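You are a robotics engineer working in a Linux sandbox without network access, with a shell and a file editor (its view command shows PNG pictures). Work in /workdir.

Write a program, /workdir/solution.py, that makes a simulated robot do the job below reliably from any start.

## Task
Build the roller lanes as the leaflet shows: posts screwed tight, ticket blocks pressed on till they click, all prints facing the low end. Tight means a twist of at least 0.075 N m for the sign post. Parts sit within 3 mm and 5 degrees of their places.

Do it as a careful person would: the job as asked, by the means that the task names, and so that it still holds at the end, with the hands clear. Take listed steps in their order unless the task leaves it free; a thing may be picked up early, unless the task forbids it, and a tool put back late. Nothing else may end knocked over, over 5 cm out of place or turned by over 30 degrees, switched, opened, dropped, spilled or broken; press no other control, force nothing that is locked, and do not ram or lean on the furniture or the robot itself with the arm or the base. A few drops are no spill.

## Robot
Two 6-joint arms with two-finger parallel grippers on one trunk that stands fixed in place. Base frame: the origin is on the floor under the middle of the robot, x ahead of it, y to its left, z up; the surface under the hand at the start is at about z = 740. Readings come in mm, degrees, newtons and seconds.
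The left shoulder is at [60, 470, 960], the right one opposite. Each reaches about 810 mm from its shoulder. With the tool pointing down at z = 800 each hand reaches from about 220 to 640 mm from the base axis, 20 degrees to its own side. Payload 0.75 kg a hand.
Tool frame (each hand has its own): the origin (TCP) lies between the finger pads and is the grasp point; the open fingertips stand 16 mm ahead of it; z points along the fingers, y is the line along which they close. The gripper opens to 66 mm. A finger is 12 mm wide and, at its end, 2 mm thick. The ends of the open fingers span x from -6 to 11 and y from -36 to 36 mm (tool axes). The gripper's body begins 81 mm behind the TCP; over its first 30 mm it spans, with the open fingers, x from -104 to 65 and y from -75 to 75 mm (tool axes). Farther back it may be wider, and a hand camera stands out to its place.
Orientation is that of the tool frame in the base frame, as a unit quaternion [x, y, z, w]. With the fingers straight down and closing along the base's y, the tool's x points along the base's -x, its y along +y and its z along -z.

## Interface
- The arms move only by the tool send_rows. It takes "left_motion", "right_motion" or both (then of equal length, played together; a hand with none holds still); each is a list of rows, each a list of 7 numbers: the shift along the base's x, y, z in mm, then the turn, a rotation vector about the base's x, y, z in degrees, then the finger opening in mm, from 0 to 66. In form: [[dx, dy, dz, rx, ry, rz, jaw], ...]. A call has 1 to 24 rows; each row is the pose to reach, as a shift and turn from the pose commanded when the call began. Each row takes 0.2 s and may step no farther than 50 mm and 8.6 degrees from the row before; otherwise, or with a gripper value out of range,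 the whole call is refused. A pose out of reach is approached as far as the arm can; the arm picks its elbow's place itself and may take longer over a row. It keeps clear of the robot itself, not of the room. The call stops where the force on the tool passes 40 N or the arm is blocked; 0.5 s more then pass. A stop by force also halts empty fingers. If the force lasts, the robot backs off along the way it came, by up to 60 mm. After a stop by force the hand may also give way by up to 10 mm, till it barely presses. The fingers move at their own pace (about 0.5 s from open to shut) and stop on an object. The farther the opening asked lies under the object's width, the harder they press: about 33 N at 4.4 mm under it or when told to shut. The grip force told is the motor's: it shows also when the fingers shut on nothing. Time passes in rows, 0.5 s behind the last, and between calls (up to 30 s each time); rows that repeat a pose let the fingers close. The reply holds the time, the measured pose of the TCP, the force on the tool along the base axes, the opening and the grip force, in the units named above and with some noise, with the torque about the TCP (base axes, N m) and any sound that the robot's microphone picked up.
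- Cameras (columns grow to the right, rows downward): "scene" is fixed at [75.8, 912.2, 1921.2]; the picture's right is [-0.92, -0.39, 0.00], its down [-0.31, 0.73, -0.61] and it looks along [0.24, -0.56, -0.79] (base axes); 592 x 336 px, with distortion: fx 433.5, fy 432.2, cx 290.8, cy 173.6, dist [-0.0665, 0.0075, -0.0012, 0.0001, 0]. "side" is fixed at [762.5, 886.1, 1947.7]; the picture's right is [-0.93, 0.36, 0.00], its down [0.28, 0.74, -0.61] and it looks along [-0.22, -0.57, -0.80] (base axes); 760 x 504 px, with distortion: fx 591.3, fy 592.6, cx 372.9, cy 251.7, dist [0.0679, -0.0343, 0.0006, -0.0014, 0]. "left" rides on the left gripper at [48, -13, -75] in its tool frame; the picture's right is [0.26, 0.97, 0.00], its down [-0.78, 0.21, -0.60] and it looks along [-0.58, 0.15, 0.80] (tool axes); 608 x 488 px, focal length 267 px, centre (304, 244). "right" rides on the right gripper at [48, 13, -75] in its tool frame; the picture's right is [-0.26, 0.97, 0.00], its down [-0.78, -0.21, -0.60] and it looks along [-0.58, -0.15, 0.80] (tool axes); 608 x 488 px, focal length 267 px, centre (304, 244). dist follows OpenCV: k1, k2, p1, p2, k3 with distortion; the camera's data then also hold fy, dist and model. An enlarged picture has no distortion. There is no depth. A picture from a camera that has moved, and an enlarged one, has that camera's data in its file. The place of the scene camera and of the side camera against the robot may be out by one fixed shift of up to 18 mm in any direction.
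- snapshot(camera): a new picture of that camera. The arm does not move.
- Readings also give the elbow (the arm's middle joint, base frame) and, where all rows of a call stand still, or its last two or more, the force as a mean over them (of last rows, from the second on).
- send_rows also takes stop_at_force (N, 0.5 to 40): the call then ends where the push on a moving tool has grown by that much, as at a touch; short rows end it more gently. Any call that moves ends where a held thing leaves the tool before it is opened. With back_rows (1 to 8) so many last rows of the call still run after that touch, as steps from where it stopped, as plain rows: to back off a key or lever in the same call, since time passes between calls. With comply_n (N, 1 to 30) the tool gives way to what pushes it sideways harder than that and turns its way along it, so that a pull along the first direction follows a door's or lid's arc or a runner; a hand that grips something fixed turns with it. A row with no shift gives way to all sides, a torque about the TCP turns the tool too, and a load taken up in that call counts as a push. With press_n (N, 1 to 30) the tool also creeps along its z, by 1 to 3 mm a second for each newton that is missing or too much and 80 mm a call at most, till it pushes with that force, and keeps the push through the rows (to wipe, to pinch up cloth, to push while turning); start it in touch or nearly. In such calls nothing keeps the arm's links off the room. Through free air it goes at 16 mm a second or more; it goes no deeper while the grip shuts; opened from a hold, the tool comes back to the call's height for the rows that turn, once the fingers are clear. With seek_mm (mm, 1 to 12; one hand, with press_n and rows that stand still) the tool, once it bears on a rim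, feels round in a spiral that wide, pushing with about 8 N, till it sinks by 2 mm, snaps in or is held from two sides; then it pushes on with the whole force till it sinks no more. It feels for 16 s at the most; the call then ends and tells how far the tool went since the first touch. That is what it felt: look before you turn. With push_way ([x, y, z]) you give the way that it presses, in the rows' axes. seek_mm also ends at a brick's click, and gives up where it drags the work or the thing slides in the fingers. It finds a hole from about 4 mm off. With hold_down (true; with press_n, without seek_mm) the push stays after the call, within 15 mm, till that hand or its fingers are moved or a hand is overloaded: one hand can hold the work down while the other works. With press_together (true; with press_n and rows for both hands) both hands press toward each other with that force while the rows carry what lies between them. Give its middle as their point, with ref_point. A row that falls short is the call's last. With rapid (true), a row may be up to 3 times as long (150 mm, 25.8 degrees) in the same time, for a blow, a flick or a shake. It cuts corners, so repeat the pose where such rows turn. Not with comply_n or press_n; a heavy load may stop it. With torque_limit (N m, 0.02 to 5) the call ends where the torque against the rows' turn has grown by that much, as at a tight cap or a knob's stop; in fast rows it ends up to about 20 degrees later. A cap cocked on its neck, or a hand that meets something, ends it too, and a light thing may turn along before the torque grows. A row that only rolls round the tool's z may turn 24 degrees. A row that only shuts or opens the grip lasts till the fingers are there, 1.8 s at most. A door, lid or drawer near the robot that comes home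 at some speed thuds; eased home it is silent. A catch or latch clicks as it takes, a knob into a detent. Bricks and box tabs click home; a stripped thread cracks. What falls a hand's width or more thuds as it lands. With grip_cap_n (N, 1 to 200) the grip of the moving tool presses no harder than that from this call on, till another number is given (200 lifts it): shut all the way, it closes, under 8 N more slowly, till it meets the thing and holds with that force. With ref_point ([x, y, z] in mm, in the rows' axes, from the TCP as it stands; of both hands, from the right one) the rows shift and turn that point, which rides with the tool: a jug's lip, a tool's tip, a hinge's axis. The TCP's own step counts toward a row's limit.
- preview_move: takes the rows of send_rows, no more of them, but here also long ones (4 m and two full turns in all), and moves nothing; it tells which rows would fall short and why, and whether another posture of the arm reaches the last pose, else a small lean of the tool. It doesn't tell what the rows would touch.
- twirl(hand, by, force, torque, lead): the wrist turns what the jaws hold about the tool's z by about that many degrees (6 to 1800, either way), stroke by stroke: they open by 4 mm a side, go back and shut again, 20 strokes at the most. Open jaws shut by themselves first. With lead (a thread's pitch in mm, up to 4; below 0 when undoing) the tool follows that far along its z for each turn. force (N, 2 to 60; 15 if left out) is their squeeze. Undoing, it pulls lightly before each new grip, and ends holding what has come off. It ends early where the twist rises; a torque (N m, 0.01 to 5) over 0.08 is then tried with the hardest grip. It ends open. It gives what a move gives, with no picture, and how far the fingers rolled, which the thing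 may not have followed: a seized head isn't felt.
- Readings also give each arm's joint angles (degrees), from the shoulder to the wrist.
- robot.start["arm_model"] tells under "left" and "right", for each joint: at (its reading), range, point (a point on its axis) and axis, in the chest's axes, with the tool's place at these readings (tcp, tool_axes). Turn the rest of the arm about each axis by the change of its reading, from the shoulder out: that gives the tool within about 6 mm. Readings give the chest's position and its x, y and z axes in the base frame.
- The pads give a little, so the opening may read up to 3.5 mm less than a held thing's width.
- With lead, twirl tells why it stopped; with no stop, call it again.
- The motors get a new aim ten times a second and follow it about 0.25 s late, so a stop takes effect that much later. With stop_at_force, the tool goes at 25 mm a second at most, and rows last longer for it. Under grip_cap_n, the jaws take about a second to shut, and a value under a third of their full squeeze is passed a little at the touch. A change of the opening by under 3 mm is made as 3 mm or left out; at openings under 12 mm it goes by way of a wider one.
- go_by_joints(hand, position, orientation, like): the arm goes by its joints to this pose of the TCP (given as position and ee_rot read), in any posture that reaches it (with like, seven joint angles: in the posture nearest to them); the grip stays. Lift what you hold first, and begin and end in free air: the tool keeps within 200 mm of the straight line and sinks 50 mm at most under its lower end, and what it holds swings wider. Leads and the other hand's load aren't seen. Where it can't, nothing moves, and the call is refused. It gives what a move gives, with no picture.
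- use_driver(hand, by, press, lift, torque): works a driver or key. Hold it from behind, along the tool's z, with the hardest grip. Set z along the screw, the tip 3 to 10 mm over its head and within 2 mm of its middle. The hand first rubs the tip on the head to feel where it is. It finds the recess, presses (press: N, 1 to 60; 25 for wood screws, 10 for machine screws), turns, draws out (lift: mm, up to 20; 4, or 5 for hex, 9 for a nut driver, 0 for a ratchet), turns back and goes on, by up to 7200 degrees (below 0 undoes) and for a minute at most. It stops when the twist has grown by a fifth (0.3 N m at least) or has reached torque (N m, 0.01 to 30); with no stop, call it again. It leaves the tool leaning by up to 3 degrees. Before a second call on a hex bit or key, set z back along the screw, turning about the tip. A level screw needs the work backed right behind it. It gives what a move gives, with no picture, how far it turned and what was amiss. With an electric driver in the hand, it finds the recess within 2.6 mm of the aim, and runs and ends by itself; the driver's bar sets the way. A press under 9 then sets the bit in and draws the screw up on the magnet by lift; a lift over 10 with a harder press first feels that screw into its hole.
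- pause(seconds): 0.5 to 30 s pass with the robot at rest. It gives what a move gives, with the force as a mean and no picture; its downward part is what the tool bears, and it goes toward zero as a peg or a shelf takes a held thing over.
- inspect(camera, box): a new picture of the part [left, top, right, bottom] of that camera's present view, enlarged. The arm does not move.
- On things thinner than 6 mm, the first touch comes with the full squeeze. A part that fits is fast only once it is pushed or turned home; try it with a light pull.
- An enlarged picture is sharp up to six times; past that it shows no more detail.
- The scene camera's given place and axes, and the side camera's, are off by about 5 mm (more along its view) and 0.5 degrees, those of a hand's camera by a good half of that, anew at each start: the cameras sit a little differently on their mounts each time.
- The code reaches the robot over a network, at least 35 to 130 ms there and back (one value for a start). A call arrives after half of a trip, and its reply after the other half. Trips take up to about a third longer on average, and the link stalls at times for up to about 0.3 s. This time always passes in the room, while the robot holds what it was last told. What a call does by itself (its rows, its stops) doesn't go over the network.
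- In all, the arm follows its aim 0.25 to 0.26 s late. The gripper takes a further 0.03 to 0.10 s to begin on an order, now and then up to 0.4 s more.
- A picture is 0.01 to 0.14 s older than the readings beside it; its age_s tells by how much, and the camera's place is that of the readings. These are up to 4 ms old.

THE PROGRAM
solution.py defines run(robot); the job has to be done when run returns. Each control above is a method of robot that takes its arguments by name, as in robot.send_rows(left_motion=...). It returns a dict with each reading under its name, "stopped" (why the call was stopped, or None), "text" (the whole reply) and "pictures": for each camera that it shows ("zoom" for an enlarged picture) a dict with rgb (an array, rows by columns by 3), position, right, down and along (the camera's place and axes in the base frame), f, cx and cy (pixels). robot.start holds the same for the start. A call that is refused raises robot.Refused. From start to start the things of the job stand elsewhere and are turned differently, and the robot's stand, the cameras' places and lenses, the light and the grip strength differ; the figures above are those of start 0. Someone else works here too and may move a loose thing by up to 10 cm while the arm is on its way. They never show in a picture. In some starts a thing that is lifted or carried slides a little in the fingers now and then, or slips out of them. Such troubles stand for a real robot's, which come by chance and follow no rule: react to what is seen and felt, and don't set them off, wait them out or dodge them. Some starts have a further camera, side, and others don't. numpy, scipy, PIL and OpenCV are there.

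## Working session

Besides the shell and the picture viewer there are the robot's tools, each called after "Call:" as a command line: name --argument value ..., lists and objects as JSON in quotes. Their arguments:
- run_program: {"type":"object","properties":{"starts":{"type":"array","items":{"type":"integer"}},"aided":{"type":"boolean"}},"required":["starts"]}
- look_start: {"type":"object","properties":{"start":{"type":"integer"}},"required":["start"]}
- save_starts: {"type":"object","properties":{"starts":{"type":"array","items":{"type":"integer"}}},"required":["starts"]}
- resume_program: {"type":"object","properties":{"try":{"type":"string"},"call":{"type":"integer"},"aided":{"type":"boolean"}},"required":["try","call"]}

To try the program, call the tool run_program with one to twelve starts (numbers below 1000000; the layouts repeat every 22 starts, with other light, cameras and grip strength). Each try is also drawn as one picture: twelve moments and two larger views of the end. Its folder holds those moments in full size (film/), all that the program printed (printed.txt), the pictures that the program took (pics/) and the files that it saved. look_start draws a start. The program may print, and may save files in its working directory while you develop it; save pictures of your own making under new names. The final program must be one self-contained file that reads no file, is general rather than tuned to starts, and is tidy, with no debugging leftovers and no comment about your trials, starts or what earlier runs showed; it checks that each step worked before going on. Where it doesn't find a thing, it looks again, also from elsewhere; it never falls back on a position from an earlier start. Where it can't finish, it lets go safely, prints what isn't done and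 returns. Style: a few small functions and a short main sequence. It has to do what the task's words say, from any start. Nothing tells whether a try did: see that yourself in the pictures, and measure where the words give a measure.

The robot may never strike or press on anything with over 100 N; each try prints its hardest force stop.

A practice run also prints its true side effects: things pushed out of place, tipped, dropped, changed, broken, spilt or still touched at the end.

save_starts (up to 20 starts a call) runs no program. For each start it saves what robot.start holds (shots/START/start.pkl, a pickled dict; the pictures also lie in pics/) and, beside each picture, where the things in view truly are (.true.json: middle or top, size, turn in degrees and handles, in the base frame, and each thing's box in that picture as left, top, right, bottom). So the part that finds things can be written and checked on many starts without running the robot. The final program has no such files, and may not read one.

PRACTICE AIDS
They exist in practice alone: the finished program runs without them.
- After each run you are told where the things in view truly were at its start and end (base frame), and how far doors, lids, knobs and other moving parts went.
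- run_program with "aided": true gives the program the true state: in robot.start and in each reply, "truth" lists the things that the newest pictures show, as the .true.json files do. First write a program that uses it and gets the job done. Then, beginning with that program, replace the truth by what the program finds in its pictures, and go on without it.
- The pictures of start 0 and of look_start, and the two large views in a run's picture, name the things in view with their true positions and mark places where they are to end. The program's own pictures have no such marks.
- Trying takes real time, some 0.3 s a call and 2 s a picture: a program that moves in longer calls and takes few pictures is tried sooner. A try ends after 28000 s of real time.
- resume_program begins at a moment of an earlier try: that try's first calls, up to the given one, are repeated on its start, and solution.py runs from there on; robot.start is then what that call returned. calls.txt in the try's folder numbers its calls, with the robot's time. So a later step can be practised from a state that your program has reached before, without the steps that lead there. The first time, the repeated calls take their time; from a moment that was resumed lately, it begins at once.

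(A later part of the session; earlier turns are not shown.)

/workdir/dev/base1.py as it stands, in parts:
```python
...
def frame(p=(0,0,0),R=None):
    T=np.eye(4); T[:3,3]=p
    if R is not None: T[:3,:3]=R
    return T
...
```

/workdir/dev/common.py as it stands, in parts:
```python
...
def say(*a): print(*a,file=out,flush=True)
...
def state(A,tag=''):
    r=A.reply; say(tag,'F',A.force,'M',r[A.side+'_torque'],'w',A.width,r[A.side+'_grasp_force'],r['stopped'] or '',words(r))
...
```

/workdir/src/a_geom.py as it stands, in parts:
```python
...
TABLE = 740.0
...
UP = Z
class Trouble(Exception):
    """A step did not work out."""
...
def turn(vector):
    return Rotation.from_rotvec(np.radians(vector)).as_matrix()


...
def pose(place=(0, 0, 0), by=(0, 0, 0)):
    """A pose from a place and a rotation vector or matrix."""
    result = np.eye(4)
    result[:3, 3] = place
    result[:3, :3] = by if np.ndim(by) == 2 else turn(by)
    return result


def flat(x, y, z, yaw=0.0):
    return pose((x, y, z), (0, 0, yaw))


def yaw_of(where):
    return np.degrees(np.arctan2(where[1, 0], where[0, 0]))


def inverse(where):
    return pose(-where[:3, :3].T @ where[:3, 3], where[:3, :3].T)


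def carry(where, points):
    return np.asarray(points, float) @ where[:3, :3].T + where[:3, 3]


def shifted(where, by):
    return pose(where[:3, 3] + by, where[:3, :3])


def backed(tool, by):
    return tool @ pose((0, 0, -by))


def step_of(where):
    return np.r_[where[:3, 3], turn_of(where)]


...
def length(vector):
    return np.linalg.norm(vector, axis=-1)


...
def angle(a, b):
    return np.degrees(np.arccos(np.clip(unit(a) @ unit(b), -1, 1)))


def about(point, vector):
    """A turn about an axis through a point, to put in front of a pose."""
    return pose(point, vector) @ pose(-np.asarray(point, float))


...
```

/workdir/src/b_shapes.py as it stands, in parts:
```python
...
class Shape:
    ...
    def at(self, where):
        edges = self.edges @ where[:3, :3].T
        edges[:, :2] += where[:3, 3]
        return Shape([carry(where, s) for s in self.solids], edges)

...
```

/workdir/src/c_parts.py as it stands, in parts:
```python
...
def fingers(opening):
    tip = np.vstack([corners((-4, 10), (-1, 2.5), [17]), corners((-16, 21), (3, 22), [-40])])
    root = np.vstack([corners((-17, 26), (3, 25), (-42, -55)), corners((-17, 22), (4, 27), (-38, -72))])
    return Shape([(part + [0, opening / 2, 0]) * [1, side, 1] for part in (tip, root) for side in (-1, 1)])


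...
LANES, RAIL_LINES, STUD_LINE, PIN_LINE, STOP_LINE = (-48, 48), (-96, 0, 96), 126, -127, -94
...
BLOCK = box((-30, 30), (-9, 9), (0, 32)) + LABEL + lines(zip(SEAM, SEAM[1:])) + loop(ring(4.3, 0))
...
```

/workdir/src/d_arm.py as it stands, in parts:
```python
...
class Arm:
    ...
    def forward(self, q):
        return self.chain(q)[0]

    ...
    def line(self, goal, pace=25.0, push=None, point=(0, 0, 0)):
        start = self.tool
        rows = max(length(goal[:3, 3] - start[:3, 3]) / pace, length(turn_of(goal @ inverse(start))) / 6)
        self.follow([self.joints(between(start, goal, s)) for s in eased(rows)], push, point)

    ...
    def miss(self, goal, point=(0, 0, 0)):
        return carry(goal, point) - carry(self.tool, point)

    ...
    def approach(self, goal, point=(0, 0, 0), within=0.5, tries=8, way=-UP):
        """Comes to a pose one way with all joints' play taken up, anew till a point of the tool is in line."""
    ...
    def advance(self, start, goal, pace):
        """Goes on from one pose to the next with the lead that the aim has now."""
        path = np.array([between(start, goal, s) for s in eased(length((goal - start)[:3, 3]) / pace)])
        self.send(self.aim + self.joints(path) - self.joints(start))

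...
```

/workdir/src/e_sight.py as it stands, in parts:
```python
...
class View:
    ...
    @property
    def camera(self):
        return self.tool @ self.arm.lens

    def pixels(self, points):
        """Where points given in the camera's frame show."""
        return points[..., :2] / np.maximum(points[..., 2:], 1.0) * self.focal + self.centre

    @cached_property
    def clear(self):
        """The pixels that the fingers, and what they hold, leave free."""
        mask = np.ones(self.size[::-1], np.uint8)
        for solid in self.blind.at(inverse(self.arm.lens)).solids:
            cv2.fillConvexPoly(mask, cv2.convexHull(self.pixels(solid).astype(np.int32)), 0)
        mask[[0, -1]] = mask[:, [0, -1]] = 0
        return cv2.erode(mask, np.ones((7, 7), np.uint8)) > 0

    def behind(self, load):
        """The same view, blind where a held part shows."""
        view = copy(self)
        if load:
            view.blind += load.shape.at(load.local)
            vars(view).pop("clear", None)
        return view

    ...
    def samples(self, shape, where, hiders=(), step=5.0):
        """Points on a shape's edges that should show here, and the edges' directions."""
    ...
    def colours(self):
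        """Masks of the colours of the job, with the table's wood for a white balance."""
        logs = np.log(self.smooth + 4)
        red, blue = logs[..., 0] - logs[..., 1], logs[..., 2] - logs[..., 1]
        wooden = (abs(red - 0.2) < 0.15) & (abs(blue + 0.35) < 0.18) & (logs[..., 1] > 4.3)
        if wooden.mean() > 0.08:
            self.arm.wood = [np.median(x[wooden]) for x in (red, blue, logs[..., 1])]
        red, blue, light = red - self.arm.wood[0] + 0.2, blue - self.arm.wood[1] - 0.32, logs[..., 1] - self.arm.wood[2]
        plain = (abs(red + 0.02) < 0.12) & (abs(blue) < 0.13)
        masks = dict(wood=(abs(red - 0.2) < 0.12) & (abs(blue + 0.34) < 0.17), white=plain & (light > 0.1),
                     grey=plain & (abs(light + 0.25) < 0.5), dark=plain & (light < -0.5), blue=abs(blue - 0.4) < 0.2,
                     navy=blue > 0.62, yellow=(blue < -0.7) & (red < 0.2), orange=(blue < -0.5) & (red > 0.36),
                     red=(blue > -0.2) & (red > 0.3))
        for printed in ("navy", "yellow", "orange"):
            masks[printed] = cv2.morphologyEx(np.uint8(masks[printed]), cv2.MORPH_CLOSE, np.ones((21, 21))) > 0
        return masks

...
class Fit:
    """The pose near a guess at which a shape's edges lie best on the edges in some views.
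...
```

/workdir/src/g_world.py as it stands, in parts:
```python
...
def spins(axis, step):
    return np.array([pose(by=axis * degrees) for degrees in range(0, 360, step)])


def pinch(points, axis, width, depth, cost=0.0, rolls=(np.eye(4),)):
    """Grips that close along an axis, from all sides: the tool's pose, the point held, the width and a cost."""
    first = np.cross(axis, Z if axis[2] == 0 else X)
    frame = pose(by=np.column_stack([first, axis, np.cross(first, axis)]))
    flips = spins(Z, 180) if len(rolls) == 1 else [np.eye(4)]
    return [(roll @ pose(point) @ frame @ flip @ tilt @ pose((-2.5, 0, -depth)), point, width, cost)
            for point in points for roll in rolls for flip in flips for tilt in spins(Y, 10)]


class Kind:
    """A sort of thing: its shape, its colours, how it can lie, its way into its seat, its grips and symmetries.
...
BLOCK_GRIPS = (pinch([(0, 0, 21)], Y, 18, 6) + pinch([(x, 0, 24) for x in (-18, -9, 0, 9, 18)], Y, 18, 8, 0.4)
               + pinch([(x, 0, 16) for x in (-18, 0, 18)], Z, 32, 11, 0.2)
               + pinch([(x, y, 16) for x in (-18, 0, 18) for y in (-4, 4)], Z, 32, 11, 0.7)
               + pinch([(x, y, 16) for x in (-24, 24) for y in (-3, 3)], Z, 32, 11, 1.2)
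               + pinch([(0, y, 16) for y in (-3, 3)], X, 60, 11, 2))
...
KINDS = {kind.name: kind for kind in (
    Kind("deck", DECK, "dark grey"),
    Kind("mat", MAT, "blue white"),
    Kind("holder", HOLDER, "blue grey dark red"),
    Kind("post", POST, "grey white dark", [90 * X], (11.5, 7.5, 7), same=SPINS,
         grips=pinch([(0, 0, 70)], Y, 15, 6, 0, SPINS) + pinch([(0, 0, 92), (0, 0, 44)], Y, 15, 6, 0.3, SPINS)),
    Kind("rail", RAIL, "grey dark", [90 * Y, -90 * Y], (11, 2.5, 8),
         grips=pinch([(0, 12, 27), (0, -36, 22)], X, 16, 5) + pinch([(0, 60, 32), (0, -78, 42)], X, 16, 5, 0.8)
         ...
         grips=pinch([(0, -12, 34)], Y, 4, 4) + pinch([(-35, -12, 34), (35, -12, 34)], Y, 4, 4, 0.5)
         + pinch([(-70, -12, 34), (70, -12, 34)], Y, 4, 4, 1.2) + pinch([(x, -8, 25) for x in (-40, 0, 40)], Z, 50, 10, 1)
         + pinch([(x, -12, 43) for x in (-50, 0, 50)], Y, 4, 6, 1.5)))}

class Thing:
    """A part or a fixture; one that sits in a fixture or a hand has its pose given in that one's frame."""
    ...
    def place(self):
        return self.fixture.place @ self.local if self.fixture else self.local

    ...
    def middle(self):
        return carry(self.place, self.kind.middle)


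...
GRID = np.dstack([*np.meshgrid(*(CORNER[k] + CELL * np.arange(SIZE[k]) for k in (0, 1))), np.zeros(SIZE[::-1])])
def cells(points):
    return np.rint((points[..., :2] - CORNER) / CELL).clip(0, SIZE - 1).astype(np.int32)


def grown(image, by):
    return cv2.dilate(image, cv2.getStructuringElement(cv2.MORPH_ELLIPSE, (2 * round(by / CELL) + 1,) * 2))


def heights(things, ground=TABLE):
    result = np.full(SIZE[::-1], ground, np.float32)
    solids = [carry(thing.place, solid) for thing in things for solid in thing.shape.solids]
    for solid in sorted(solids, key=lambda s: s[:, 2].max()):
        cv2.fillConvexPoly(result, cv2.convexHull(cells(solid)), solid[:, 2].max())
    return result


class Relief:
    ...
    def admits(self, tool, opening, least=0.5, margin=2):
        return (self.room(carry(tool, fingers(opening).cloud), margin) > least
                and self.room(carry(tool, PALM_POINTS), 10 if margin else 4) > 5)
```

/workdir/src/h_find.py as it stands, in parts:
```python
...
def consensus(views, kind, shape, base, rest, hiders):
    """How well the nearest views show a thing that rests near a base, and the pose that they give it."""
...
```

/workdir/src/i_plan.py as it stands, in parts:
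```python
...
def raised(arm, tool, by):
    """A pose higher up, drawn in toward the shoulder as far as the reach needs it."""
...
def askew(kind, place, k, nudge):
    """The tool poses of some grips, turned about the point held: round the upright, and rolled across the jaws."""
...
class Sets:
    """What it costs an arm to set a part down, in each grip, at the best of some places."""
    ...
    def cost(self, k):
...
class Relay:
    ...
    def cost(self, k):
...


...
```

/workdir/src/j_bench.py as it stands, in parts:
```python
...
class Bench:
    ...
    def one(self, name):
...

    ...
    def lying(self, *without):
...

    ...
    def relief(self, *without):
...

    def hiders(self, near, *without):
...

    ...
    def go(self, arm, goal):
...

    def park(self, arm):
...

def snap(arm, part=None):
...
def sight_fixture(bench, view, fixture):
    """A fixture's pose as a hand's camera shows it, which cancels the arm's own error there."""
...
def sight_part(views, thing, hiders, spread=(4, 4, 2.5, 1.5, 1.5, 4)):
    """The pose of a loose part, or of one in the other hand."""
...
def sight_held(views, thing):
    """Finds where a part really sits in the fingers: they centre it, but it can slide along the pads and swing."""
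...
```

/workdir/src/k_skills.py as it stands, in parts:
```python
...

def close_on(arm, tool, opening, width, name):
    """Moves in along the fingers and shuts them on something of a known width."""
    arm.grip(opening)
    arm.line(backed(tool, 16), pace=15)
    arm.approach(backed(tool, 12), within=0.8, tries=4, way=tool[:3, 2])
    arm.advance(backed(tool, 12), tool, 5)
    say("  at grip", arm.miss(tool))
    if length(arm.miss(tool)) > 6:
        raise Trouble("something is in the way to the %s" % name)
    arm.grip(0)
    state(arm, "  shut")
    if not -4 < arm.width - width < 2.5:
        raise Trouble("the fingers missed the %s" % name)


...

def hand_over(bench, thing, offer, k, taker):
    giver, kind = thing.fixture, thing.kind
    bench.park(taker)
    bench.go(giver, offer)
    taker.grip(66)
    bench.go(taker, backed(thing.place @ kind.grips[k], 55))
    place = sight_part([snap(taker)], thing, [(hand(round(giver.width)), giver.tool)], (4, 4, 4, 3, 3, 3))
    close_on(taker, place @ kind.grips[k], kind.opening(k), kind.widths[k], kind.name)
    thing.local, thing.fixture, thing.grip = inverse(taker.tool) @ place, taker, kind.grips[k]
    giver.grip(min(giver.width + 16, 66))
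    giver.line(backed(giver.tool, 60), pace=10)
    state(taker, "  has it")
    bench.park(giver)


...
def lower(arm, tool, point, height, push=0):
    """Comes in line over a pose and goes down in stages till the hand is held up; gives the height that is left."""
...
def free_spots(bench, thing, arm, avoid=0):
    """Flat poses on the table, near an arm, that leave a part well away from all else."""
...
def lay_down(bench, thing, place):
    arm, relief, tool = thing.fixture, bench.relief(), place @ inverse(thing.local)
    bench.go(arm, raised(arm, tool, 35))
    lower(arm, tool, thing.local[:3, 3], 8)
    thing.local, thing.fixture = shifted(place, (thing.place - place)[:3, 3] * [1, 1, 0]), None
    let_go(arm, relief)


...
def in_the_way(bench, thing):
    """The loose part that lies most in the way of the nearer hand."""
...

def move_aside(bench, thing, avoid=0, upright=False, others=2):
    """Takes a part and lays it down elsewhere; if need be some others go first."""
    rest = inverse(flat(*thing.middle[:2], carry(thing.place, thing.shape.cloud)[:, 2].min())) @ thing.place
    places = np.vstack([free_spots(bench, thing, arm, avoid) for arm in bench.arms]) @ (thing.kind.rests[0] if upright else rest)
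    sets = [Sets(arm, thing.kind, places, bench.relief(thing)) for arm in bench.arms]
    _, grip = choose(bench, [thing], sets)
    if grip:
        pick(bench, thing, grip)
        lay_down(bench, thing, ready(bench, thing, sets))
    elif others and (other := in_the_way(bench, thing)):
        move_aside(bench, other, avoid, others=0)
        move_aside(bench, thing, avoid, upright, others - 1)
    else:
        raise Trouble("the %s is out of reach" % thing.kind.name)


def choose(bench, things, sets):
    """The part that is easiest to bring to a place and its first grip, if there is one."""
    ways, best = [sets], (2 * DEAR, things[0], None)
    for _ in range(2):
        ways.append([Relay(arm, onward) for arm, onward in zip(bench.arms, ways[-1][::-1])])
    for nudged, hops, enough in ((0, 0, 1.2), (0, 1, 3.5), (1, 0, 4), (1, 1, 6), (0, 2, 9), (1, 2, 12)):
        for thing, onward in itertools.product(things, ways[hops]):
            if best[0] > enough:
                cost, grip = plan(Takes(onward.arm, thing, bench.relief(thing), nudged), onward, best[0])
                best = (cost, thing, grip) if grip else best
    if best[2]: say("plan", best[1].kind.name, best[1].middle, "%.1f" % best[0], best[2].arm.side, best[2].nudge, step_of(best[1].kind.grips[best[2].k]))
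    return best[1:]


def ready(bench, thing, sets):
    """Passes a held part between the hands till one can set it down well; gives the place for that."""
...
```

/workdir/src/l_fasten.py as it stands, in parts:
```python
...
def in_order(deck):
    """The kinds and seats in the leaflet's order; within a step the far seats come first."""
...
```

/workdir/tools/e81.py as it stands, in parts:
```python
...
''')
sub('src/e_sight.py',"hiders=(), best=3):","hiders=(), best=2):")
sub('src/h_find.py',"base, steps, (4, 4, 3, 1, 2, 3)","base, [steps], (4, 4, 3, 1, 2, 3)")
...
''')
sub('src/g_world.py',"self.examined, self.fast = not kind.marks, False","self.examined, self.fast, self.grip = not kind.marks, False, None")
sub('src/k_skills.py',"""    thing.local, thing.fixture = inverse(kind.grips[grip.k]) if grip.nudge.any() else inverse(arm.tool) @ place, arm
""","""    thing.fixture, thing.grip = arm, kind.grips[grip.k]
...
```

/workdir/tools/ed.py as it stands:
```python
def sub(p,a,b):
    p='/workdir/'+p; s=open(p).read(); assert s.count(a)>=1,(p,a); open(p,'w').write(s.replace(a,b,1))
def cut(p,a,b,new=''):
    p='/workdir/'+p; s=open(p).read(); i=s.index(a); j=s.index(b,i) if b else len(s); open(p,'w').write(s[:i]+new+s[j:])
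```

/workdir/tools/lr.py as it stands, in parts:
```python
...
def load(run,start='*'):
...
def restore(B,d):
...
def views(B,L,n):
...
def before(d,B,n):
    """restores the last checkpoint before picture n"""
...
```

View /workdir/tmp/m.jpg

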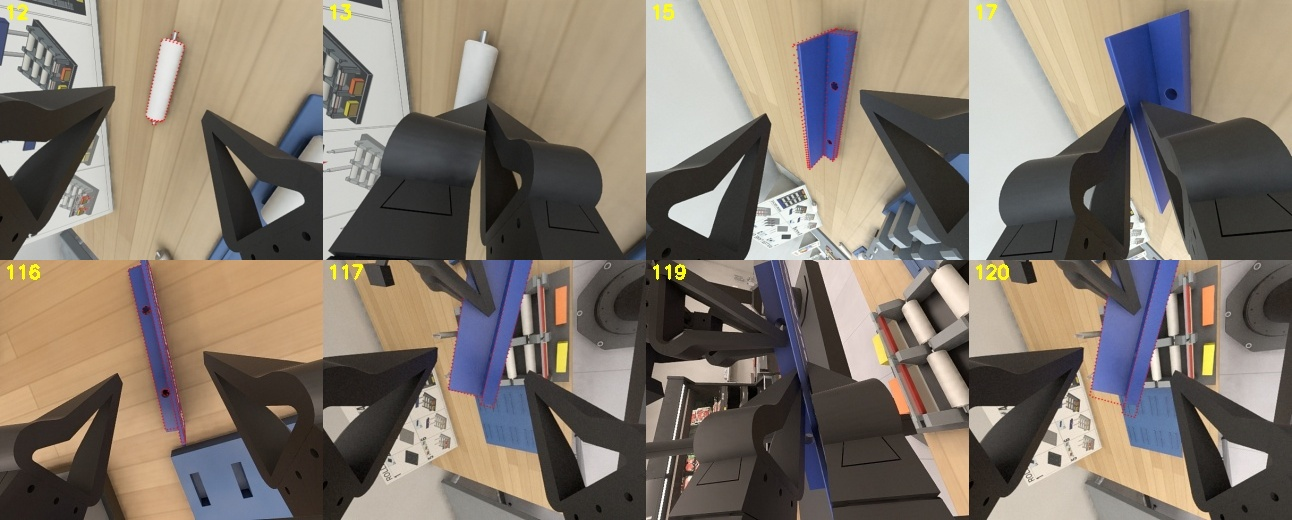

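```bash
cd /workdir/tools && cat > t54.py <<'EOF'
from lr import *
d,B,L=load(32,18); restore(B,sorted(glob.glob(d+'/ck*.pkl'))[-1])
off.say=print
deck=B.one('deck'); print(step_of(deck.place))
for name,seat in [x for x in in_order(deck) if 'block' in x[0] or x[0]=='stop']:
    k=KINDS[name]; t=B.one(name); rel=B.relief(t)
    for arm in B.arms:
        S=Sets(arm,k,deck.place@seat@k.same,rel); raw=S.least.copy(); c=np.array([S.cost(i) for i in range(len(k.grips))])
        print(name,arm.side,(deck.place@seat)[:3,3],'raw',np.sort(raw)[:3],'n',(c<7).sum(),[(round(c[i],1),step_of(k.grips[i]).round().tolist()) for i in np.argsort(c)[:3] if c[i]<7])
EOF
python3 t54.py; cat t49.py | head -20
```

```text
[413.49 -14.09 761.     0.     0.    86.23]
yellow block left [537.05 -70.35 761.  ] raw [inf inf inf] n 0 []
yellow block right [537.05 -70.35 761.  ] raw [0.87 0.94 0.95] n 18 [(np.float64(0.9), [-4.0, 0.0, 26.0, 177.0, -0.0, 31.0]), (np.float64(1.2), [-5.0, 0.0, 31.0, 177.0, -0.0, 31.0]), (np.float64(1.3), [-0.0, 0.0, 32.0, 0.0, 160.0, 0.0])]
orange block left [543.37  25.44 761.  ] raw [2.16 2.2  2.28] n 0 []
orange block right [543.37  25.44 761.  ] raw [2.77 2.79 2.82] n 0 []
stop left [510.44  27.62 767.  ] raw [1.01 1.01 1.05] n 24 [(np.float64(1.0), [6.0, 0.0, 47.0, -0.0, -150.0, -0.0]), (np.float64(1.0), [-6.0, 0.0, 47.0, 174.0, -0.0, 47.0]), (np.float64(1.1), [-1.0, 0.0, 49.0, 0.0, 150.0, 0.0])]
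stop right [510.44  27.62 767.  ] raw [1.58 1.58 1.64] n 10 [(np.float64(1.6), [3.0, -0.0, 49.0, -169.0, 0.0, 62.0]), (np.float64(1.6), [-3.0, 0.0, 49.0, 0.0, 140.0, 0.0]), (np.float64(2.1), [-6.0, 0.0, 47.0, 174.0, -0.0, 47.0])]
stop left [504.12 -68.18 767.  ] raw [3.35 3.35 3.41] n 0 []
stop right [504.12 -68.18 767.  ] raw [0.53 0.53 0.54] n 42 [(np.float64(0.5), [-5.0, 0.0, 48.0, 177.0, -0.0, 31.0]), (np.float64(0.5), [5.0, 0.0, 48.0, -0.0, -160.0, -0.0]), (np.float64(0.5), [-0.0, 0.0, 49.0, 0.0, 160.0, 0.0])]
from dry import *
for s in map(int,sys.argv[1:]):
    B=prepare(s)
    for t in B.things:
        if t.kind.entry and not t.fixture and hemmed_in(B,t):
            print(s,t.kind.name,t.middle,step_of(t.place)[3:],'r',[round(length((t.middle-a.shoulder)[:2])) for a in B.arms])
            for a in B.arms:
                rel=B.relief(t); T=Takes(a,t,rel,1); c=cheapest(T.costs,14); ok=[(n,k) for n,k in c[:3000] if T.grip(n,k)]
                print('      take',a.side,len(c),len(ok),[(T.nudges[n].tolist(),round(float(T.costs[n,k]),1),t.kind.points[k].tolist(),int(t.kind.widths[k]),round(angle(askew(t.kind,t.place,k,T.nudges[n])[:3,2],-UP))) for n,k in ok[:3]])
                if c and not ok:
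                    for n,k in c[:400:50]:
                        tool=askew(t.kind,t.place,k,T.nudges[n]); op=min(t.kind.opening(k)+.6*abs(T.nudges[n][0]),66)
                        print('         ',T.nudges[n],t.kind.points[k],t.kind.widths[k],'lean %.0f'%angle(tool[:3,2],-UP),'fing %.1f'%rel.room(carry(tool,fingers(op).cloud),2),'palm %.1f'%rel.room(carry(tool,PALM_POINTS)),t.kind.fits(k),'apart %.1f'%apart(hand(op),tool,t.shape,t.place))
```

```bash
cd /workdir/tools && cat > t55.py <<'EOF'
from lr import *
d,B,L=load(32,18); restore(B,sorted(glob.glob(d+'/ck*.pkl'))[-1])
deck=B.one('deck'); here=deck.local; name='orange block'; seat=flat(48,PIN_LINE,0); t=B.one(name)
for a in B.arms: a.mishaps=[]
def fine(points,axis,width,depth,cost):
    g=pinch(points,axis,width,depth,cost); return g+[(T@pose((2.5,0,depth))@pose(by=5*Y)@pose((-2.5,0,-depth)),p,w,c) for T,p,w,c in g]
sets={'now':BLOCK_GRIPS,
 'top':pinch([(x,0,28) for x in (-23,-12,0,12,23)],Y,18,10,1),
 'topfine':fine([(x,0,28) for x in (-23,-12,0,12,23)],Y,18,10,1),
 'X':pinch([(0,0,26)],X,60,10,1)}
for tag,g in sets.items():
  for play in (7,5):
    k=Kind(name,BLOCK,'orange',[0*X],(12,5,6),g); k.opening=lambda i,p=12,k=k,play=play:min(k.widths[i]+(play if p==7 else p),66); row=[]
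    for dx in range(-16,60,6):
        deck.local=shifted(here,(dx,0,0)); rel=B.relief(t); best=(9,)
        for arm in B.arms:
            S=Sets(arm,k,deck.place@seat@k.same,rel)
            for i in np.argsort(S.least)[:150]:
                if S.least[i]<7 and (c:=S.cost(i))<best[0]: best=(c,arm.side[0],round(angle(k.grips[i][:3,2],-UP)),k.points[i][0])
        if best[0]<9: row.append('%d:%.1f%s%d/%d'%(dx,*best))
    print(tag,play,*row)
EOF
python3 t55.py; grep "fixture deck" ../runs/032_start18/out.txt | awk '{print}' | sed 's/.*\[\(.*\)\] \[.*/\1/' | awk '{x+=$1;y+=$2;a+=$6; printf "%d:(%.0f %.0f %.1f) ",NR,x,y,a}' | cut -c1-700
```

```text
now 7 -16:2.3l30/-9 -10:2.9l30/-9
now 5 -16:2.3l30/-9 -10:2.9l30/-9
top 7 -16:2.5l30/0 -10:2.8l30/0 -4:3.3l30/0 2:4.4l40/-12
top 5 -16:2.5l30/0 -10:2.8l30/0 -4:3.3l30/0 2:4.4l40/-12
topfine 7 -16:2.5l30/0 -10:2.8l30/0 -4:3.3l30/0 2:4.1l35/0 8:5.0l35/0
topfine 5 -16:2.5l30/0 -10:2.8l30/0 -4:3.3l30/0 2:4.1l35/0 8:5.0l35/0
X 7
X 5
1:(0 1 -0.1) 2:(3 2 1.1) 3:(3 2 1.2) 4:(5 2 1.7) 5:(5 3 1.9) 6:(6 2 2.7) 7:(7 3 2.8) 8:(7 3 2.8) 9:(6 3 2.7) 10:(6 3 2.6) 11:(7 3 2.9) 12:(7 3 2.8) 13:(7 4 2.8) 14:(7 4 2.8) 15:(6 4 2.6) 16:(6 4 2.6) 17:(7 4 2.8) 18:(6 3 2.8) 19:(6 3 2.9) 20:(6 3 2.7) 21:(6 3 2.5) 22:(6 4 2.6) 23:(-3 -1 -1.1) 24:(-3 -1 -1.1) 25:(-3 -1 -0.8) 26:(-2 -0 -0.8) 27:(-3 -1 -1.1) 28:(-3 -1 -1.0) 29:(-3 -1 -0.9) 30:(-3 -1 -0.8) 31:(-3 -0 -1.1) 32:(-3 -0 -1.1) 33:(-3 -1 -1.0) 34:(-3 -1 -0.9) 35:(-3 -0 -0.6) 36:(-3 -0 -0.6) 37:(-2 -1 -0.8) 38:(-2 -0 -0.9) 
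```

```bash
cd /workdir && n=$(grep -n "fixture deck" runs/032_start18/out.txt | sed -n 23p | cut -d: -f1); sed -n "$((n-14)),$((n+3))p" runs/032_start18/out.txt | cut -c1-180; echo; for f in runs/03[12]*/out.txt; do grep -n "fixture deck" $f | python3 -c "
import sys,re
for l in sys.stdin:
    v=list(map(float,re.search(r'\[(.*?)\]',l)[1].split()))
    if max(abs(v[0]),abs(v[1]))>5 or abs(v[5])>2.4: print('$f'[5:-8],l.split(':')[0],v[:2],v[5])"; done
```

```text
    [s043]
  seat roller 0.95 81 [-0.44  0.3   1.63  0.2   0.64  0.13] [0.16 0.14 0.74 1.96 1.15 0.26]
    [s044]
  AUDIT deck [-0.33 -6.    0.    0.    0.    0.25] [('roller', [47.0, -59.0, 19.0], 0.0, 26)]
== call 525 clock 935.1 real 738 roller
plan roller [463.38 211.31 756.2 ] 1.6 left [0 0] [ -5.6    0.     8.07 177.27   0.    31.26]
  part roller 0.82 80 [0.78 0.11 1.42 0.15 0.16 0.38] [0.16 0.08 0.41 1.48 1.15 0.21]
    [s045]
  at grip [ 0.51 -1.24  0.23]
  shut F [-3.7  2.5  2. ] M [0.06, 0.14, -0.08] w 20.5 25.6  
  lifted F [ 3.1 -2.1 -5.2] M [-0.06, -0.17, 0.07] w 20.5 25.9  
insert left 1.0
  held roller 0.81 222 [ 0.78 -0.35  0.55  0.05  0.55  0.02] [0.06 0.11 0.07 0.72 0.23 0.28]
    [s046]
  fixture deck 1 0.88 378 [-9.24 -4.89  2.07  0.4  -0.03 -3.74] [0.05 0.06 0.1  0.08 0.06 0.03]
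    [s047]
  over [ 0.37  1.12 -1.98] [0.32 0.11 0.25]
    stage 19.9 [ 0.92  1.01 -4.4 ] [-3.   4.3  2.4]

032_start18 246 [-9.24, -4.89] -3.74
```

```bash
cd /workdir/tools && cat > t56.py <<'EOF'
from lr import *
d,B,L=load(int(sys.argv[1]),sys.argv[2]); A=dict(zip(('left','right'),B.arms))
for e in L:
    if e['kind']=='take' and int(sys.argv[3])<=e['call']<=int(sys.argv[4]):
        r=e['r']; s=e['side']; print(e['call'],s[0],r['clock'],r[s+'_position'],'F',r[s+'_force'],r[s+'_width'],'lean %.0f'%angle(A[s].forward(e['read'])[:3,2],-UP))
EOF
python3 t56.py 32 18 520 542; python3 ss.py 32:18 330 44 45 47
```

```text
520 l 930.1 [469.2, 39.8, 791.0] F [-0.5, 0.2, -1.2] 33.5 lean 19
521 l 931.9 [463.4, 43.4, 808.9] F [9.7, -9.2, -3.6] 33.5 lean 18
522 l 933.3 [463.2, 43.3, 859.2] F [-1.0, 1.2, -5.1] 33.5 lean 18
526 l 936.3 [463.3, 42.5, 861.3] F [-2.2, 2.5, -5.1] 65.4 lean 18
527 l 939.3 [467.3, 233.6, 817.6] F [2.3, -1.6, 3.2] 65.4 lean 20
529 l 940.5 [466.8, 234.1, 816.1] F [-0.6, 0.8, 2.7] 33.5 lean 20
530 l 942.1 [465.5, 218.4, 779.2] F [-6.3, 3.6, 3.0] 33.5 lean 20
531 l 943.9 [467.4, 217.8, 777.7] F [-5.5, 2.2, 2.7] 33.5 lean 21
532 l 945.5 [467.0, 214.8, 764.9] F [-6.2, 4.1, 4.1] 33.5 lean 21
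533 l 946.7 [468.1, 213.8, 765.0] F [-3.7, 2.5, 2.0] 20.5 lean 21
534 l 948.3 [468.8, 212.1, 779.2] F [3.1, -2.1, -5.2] 20.5 lean 21
535 l 949.7 [466.7, 213.4, 815.5] F [-2.4, -0.1, -6.0] 20.5 lean 21
536 l 953.2 [469.3, -52.1, 842.3] F [2.6, -3.6, 2.7] 20.5 lean 27
539 l 955.3 [470.0, -63.6, 827.2] F [-12.1, 16.0, 0.7] 20.5 lean 26
540 l 957.1 [471.6, -65.1, 816.4] F [2.4, -2.1, 2.4] 20.5 lean 26
541 l 958.9 [468.1, -64.4, 809.8] F [5.4, -6.7, 1.9] 20.5 lean 25
542 l 960.9 [468.7, -62.4, 812.3] F [-4.0, 4.9, 1.3] 20.5 lean 26
```

View /workdir/tmp/m.jpg

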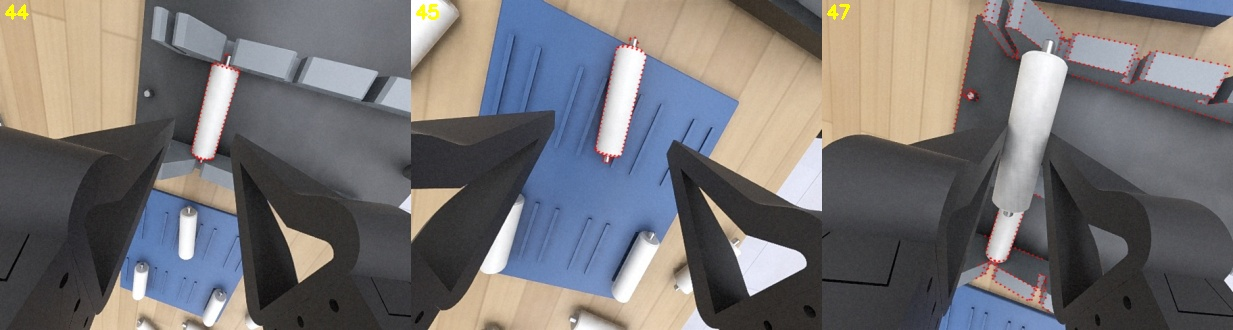

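```bash
cd /workdir/tools && cat > t57.py <<'EOF'
from lr import *
d,B,L=load(32,5); before(d,B,28); V=views(B,L,27)
print(len(V),[step_of(v.camera)[:3].round() for v in V])
ims=[cv2.resize(v.rgb[:,:,::-1],None,fx=.6,fy=.6,interpolation=cv2.INTER_AREA) for v in [V[i] for i in (3,4,5,9,10,11)]]
cv2.imwrite('../tmp/m.jpg',np.vstack([np.hstack(ims[:3]),np.hstack(ims[3:])]))
EOF
python3 t57.py
```

```text
13 [array([ 225.,  421., 1164.]), array([ 374.,  420., 1163.]), array([ 427.,  410., 1140.]), array([ 407.,  141., 1144.]), array([ 362.,  150., 1166.]), array([ 221.,  142., 1165.]), array([ 223., -417., 1168.]), array([ 376., -414., 1165.]), array([ 429., -404., 1142.]), array([ 408., -135., 1147.]), array([ 365., -144., 1166.]), array([ 223., -137., 1170.]), array([ 392., -165.,  893.])]
```

View /workdir/tmp/m.jpg

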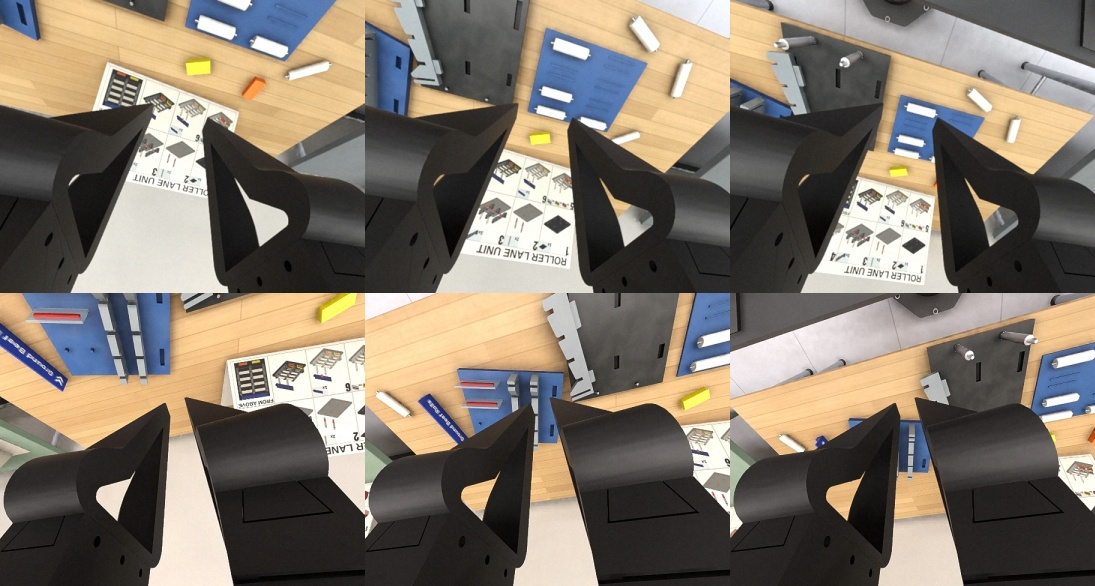

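```bash
cd /workdir/tools && cat > e83.py <<'EOF'
from ed import *
# A close_on / pick
cut('src/k_skills.py',"def close_on(","def hand_over(",'''def close_on(arm, tool, opening, width, name, askance=0):
    """Moves in along the fingers and shuts them on something of a known width."""
    arm.grip(opening)
    arm.line(backed(tool, 16), pace=15)
    arm.approach(backed(tool, 12), within=0.8, tries=4, way=tool[:3, 2])
    arm.advance(backed(tool, 12), tool, 5)
    say("  at grip", arm.miss(tool))
    if length(arm.miss(tool)) > 7:
        raise Trouble("something is in the way to the %s" % name)
    if length(arm.miss(tool)) > 1.5:
        arm.advance(arm.tool, tool, 2)
        say("  at grip again", arm.miss(tool))
    arm.grip(0)
    state(arm, "  shut")
    if not max(width - 4, 1.2) < arm.width < width + 2.5 + askance / 3:
        raise Trouble("the fingers missed the %s" % name)


def pick(bench, thing, grip):
    """Looks at a part, takes it and lifts it. A grip from aslant goes down till a finger touches the table."""
    arm, kind, relief, holder = grip.arm, thing.kind, bench.relief(), thing.fixture
    hovers = (raised(arm, backed(askew(kind, thing.place, grip.k, grip.nudge), 55), up) for up in range(0, 200, 15))
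    bench.park(bench.other(arm))
    arm.grip(66)
    bench.go(arm, next(tool for tool in hovers if relief.admits(tool, 66, 8)))
    if holder:
        place = sight_fixture(bench, snap(arm), holder) @ thing.local
    else:
        place = thing.local = sight_part([snap(arm)], thing, bench.hiders(thing.middle, thing))
    tool = askew(kind, place, grip.k, grip.nudge)
    room = bench.relief(thing).room(carry(tool, fingers(grip.opening).cloud), 0)
    sink = np.clip(room + 1, 0, 3) if grip.nudge[1] and room < 6 else 0
    bench.things.remove(thing)
    close_on(arm, shifted(tool, -sink * UP), grip.opening, kind.widths[grip.k], kind.name, length(grip.nudge))
    bench.things.append(thing)
    thing.fixture, thing.grip = arm, kind.grips[grip.k]
    thing.local = inverse(thing.grip) if grip.nudge.any() else inverse(arm.tool) @ place
    arm.line(raised(arm, arm.tool, min(kind.entry + 12, 24) if holder else 12), pace=4)
    state(arm, "  lifted")
    arm.line(raised(arm, arm.tool, 40))
    if grip.nudge.any():
        sight_held([snap(arm)], thing)


''')
# B
sub('src/k_skills.py',"""    bench.go(giver, offer)
""","""    bench.go(giver, offer)
    sight_held([snap(giver)], thing)
""")
sub('src/k_skills.py',"(4, 4, 4, 3, 3, 3))","(4, 4, 4, 1.5, 1.5, 1.5))")
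sub('src/g_world.py',"""         + pinch([(-70, -12, 34), (70, -12, 34)], Y, 4, 4, 1.2) + pinch([(x, -8, 25) for x in (-40, 0, 40)], Z, 50, 10, 1)
""","""         + pinch([(-70, -12, 34), (70, -12, 34)], Y, 4, 4, 1.2) + pinch([(x, -11, 25) for x in (-40, 0, 40)], Z, 50, 5, 1)
         + pinch([(x, -8, 25) for x in (-40, 0, 40)], Z, 50, 10, 2.5)
""")
# C
sub('src/g_world.py',"def pinch(points, axis, width, depth, cost=0.0, rolls=(np.eye(4),)):","def pinch(points, axis, width, depth, cost=0.0, rolls=(np.eye(4),), step=10):")
sub('src/g_world.py',"for tilt in spins(Y, 10)]","for tilt in spins(Y, step)]")
sub('src/g_world.py',"""               + pinch([(x, 0, 16) for x in (-18, 0, 18)], Z""","""               + pinch([(x, 0, 28) for x in (-12, 0, 12)], Y, 18, 10, 1, step=5)
               + pinch([(x, 0, 16) for x in (-18, 0, 18)], Z""")
# H
sub('src/k_skills.py',"""    arm, relief, tool = thing.fixture, bench.relief(), place @ inverse(thing.local)
    bench.go(arm, raised(arm, tool, 35))
    lower(arm, tool, thing.local[:3, 3], 8)
""","""    arm, relief = thing.fixture, bench.relief()
    bench.go(arm, raised(arm, place @ inverse(thing.local), 35))
    with suppress(Trouble):
        sight_held([snap(arm)], thing)
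    lower(arm, place @ inverse(thing.local), thing.local[:3, 3], 8)
""")
# G
cut('src/k_skills.py',"def move_aside(","def choose(",'''def move_aside(bench, thing, avoid=0, upright=False, others=2):
    """Takes a part and lays it down elsewhere, if need be after some others; gives whether it is within reach."""
    rest = inverse(flat(*thing.middle[:2], carry(thing.place, thing.shape.cloud)[:, 2].min())) @ thing.place
    spots = np.vstack([free_spots(bench, thing, arm, avoid) for arm in bench.arms])
    places = np.vstack([spots @ way for way in (thing.kind.rests[:1] if upright else [rest])])
    sets = [Sets(arm, thing.kind, places, bench.relief(thing)) for arm in bench.arms]
    _, grip = choose(bench, [thing], sets)
    if grip:
        pick(bench, thing, grip)
        lay_down(bench, thing, ready(bench, thing, sets))
        return True
    other = others and in_the_way(bench, thing)
    return bool(other) and move_aside(bench, other, avoid, others=0) and move_aside(bench, thing, avoid, upright, others - 1)


''')
EOF
python3 e83.py; sed -n '/^def install/,$p' ../src/k_skills.py
```

```text
def install(bench, name, seat):
    """Brings a part of a kind into a seat on the deck, by way of the other hand if need be."""
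    deck = bench.one("deck")
    base = inverse(deck.place)
    sets = [Sets(arm, KINDS[name], deck.place @ seat @ KINDS[name].same, bench.relief()) for arm in bench.arms]
    things = [thing for thing in bench.all(name) if thing.fixture is not deck]
    if not things:
        raise Trouble("a %s is missing" % name)
    thing = next((thing for thing in things if thing.fixture in bench.arms), None)
    if not thing:
        for unread in (thing for thing in things if not thing.examined):
            examine(bench, unread)
        thing, grip = choose(bench, things, sets)
        if not grip:
            move_aside(bench, thing, upright=True)
            raise Trouble("the %s lay badly" % name)
        pick(bench, thing, grip)
    for aside in ((0, 0), (1, 0), (-1, 0), (0, 2), (0, -2), (2, 0), (-2, 0)):
        if insert(bench, thing, base @ ready(bench, thing, sets), aside):
            return
    raise Trouble("the %s doesn't go in" % name)
```

```bash
cd /workdir/tools && cat > e84.py <<'EOF'
from ed import *
# silhouettes
cut('src/e_sight.py',"    @cached_property\n    def clear(self):","    def behind(",'''    def cover(self, shape, where):
        """The pixels that a shape covers, from its pose in the camera's frame."""
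        mask = np.zeros(self.size[::-1], np.uint8)
        for solid in shape.solids:
            cv2.fillConvexPoly(mask, cv2.convexHull(self.pixels(carry(where, solid)).astype(np.int32)), 1)
        return mask

    @cached_property
    def clear(self):
        """The pixels that the fingers, and what they hold, leave free."""
        mask = self.cover(self.blind, inverse(self.arm.lens))
        mask[[0, -1]] = mask[:, [0, -1]] = 1
        return cv2.dilate(mask, np.ones((7, 7), np.uint8)) == 0

''')
sub('src/e_sight.py',"red=(blue > -0.2) & (red > 0.3))","red=(blue > -0.2) & (red > 0.3), pale=plain & (light > -0.5))")
sub('src/g_world.py','POST, "grey white dark"','POST, "pale grey dark"')
sub('src/g_world.py','RAIL, "grey dark"','RAIL, "pale grey dark"')
open('/workdir/src/h_find.py','a').write('''

def unexplained(view, colour, things):
    """Where a view shows a colour; it counts for little where known things may be the cause."""
    known = sum(view.cover(thing.shape, inverse(view.camera) @ thing.place) for thing in things if thing.kind.entry)
    return np.float32((view.colours[colour] & view.clear) * np.where(cv2.dilate(np.uint8(known), np.ones((5, 5))), 0.25, 1))


def hunt(views, kind, things, spots, ground):
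    """Breeds the pose, on top of the known things, in which a part covers most of its unexplained colour.

    It gives that pose and the middle of the coloured points.
    """
    draw, tops = np.random.default_rng(len(things)), -grown(-heights(things, ground), 4)
    masks = [unexplained(view, kind.colours[0], things) for view in views]
    points = np.float32(draw.choice(kind.shape.cloud, 50) - kind.middle)
    spots, turns = draw.choice(spots, 30000), Rotation.random(30000, random_state=0).as_matrix()
    for spread in np.geomspace(12, 1.5, 12):
        cloud = np.float32(points @ turns.transpose(0, 2, 1) + spots[:, None])
        gap = (cloud[..., 2] - tops[cells(cloud)[..., 1], cells(cloud)[..., 0]]).min(1)
        fall = np.outer(gap - gap.clip(0, 10), UP)
        cloud, spots = np.float32(cloud - fall[:, None]), spots - fall
        shown = sum(view.pick(cv2.GaussianBlur(mask, (0, 0), spread / 2), view.pixels(cv2.transform(cloud, inverse(view.camera)[:3])))
                    for view, mask in zip(views, masks))
        best = np.argsort(-shown.sum(1))[:300].repeat(12)
        found = pose(spots[best[0]], turns[best[0]]), np.average(cloud[best[0]], 0, shown[best[0]] ** 2 + 1e-9)
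        noise = draw.normal(0, spread, (2, len(best), 3)) * draw.uniform(size=(len(best), 1))
        spots, turns = spots[best] + noise[0], turn(2 * noise[1]) @ turns[best]
    return found[0] @ pose(-kind.middle), found[1]


def make_out(views, kind, guesses, hiders):
    """How well the views show a part in the best of some rough poses, and the pose that they give it."""
    def worth(view):
        return len(view.samples(kind.shape, guesses[0], hiders)[0])

    near, centred = sorted(views, key=worth)[-5:], kind.shape.at(pose(-kind.middle))
    fits = [Fit(near, centred, guess @ pose(kind.middle), (4, 4, 4, 6, 6, 6), (10, 6, 4, 3), hiders) for guess in guesses]
    place = max(fits, key=lambda fit: fit.count * fit.share).place
    base = flat(*place[:3, 3], yaw_of(place))
    return consensus(near, kind, kind.shape, base, inverse(base) @ place @ pose(-kind.middle), hiders)


def twins(kind, place, pivot):
    """The poses that give a part much the same outline: rolled round its length, and end for end."""
    across, _, along = place[:3, np.argsort(np.ptp(kind.shape.cloud, axis=0))].T
    return [about(pivot, roll * along) @ about(pivot, flip * across) @ place for roll in range(0, 360, 30) for flip in (0, 180)]
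''')
EOF
python3 e84.py; cat > t58.py <<'EOF'
from lr import *
d,B,L=load(32,5); before(d,B,28); V=views(B,L,27)[:12]
kind=KINDS['rail']; things=B.lying(); hiders=[(t.shape,t.place) for t in things]
spots=GRID[(B.table>0)&(B.ground==TABLE)]
for _ in range(2):
    t=time.time(); p,c=hunt(V,kind,things,spots,B.ground); print(step_of(p@pose(kind.middle)),c,time.time()-t)
    s,p2=make_out(V,kind,twins(kind,p,c),hiders); print(s,step_of(p2@pose(kind.middle)),time.time()-t)
    if not _: ims=[cv2.resize(np.vstack([draw(V[i],[(kind.shape,p2)],1,im=draw(V[i],[(kind.shape,p)],1,col=(0,255,0))),cv2.cvtColor(np.uint8(255*unexplained(V[i],'pale',things)),8)]),None,fx=.6,fy=.6) for i in (4,5,10)]
    things=things+[Thing(kind,p2)]
cv2.imwrite('../tmp/m.jpg',np.hstack(ims))
EOF
python3 t58.py
```

```text
[733.55 213.29 850.16 116.06 -44.57 -78.36] [738.78 223.07 841.28] 1.7597081661224365
0.3205761121573946 [746.78 234.29 828.7  -48.42   9.04 -10.73] 3.544015884399414
[978.81 403.47 798.64 -66.31 -50.14 -40.13] [999.49 400.62 787.51] 1.6687183380126953
0.5430786195732861 [1019.44  401.83  775.3    80.68  -23.56   71.46] 3.021911382675171
```

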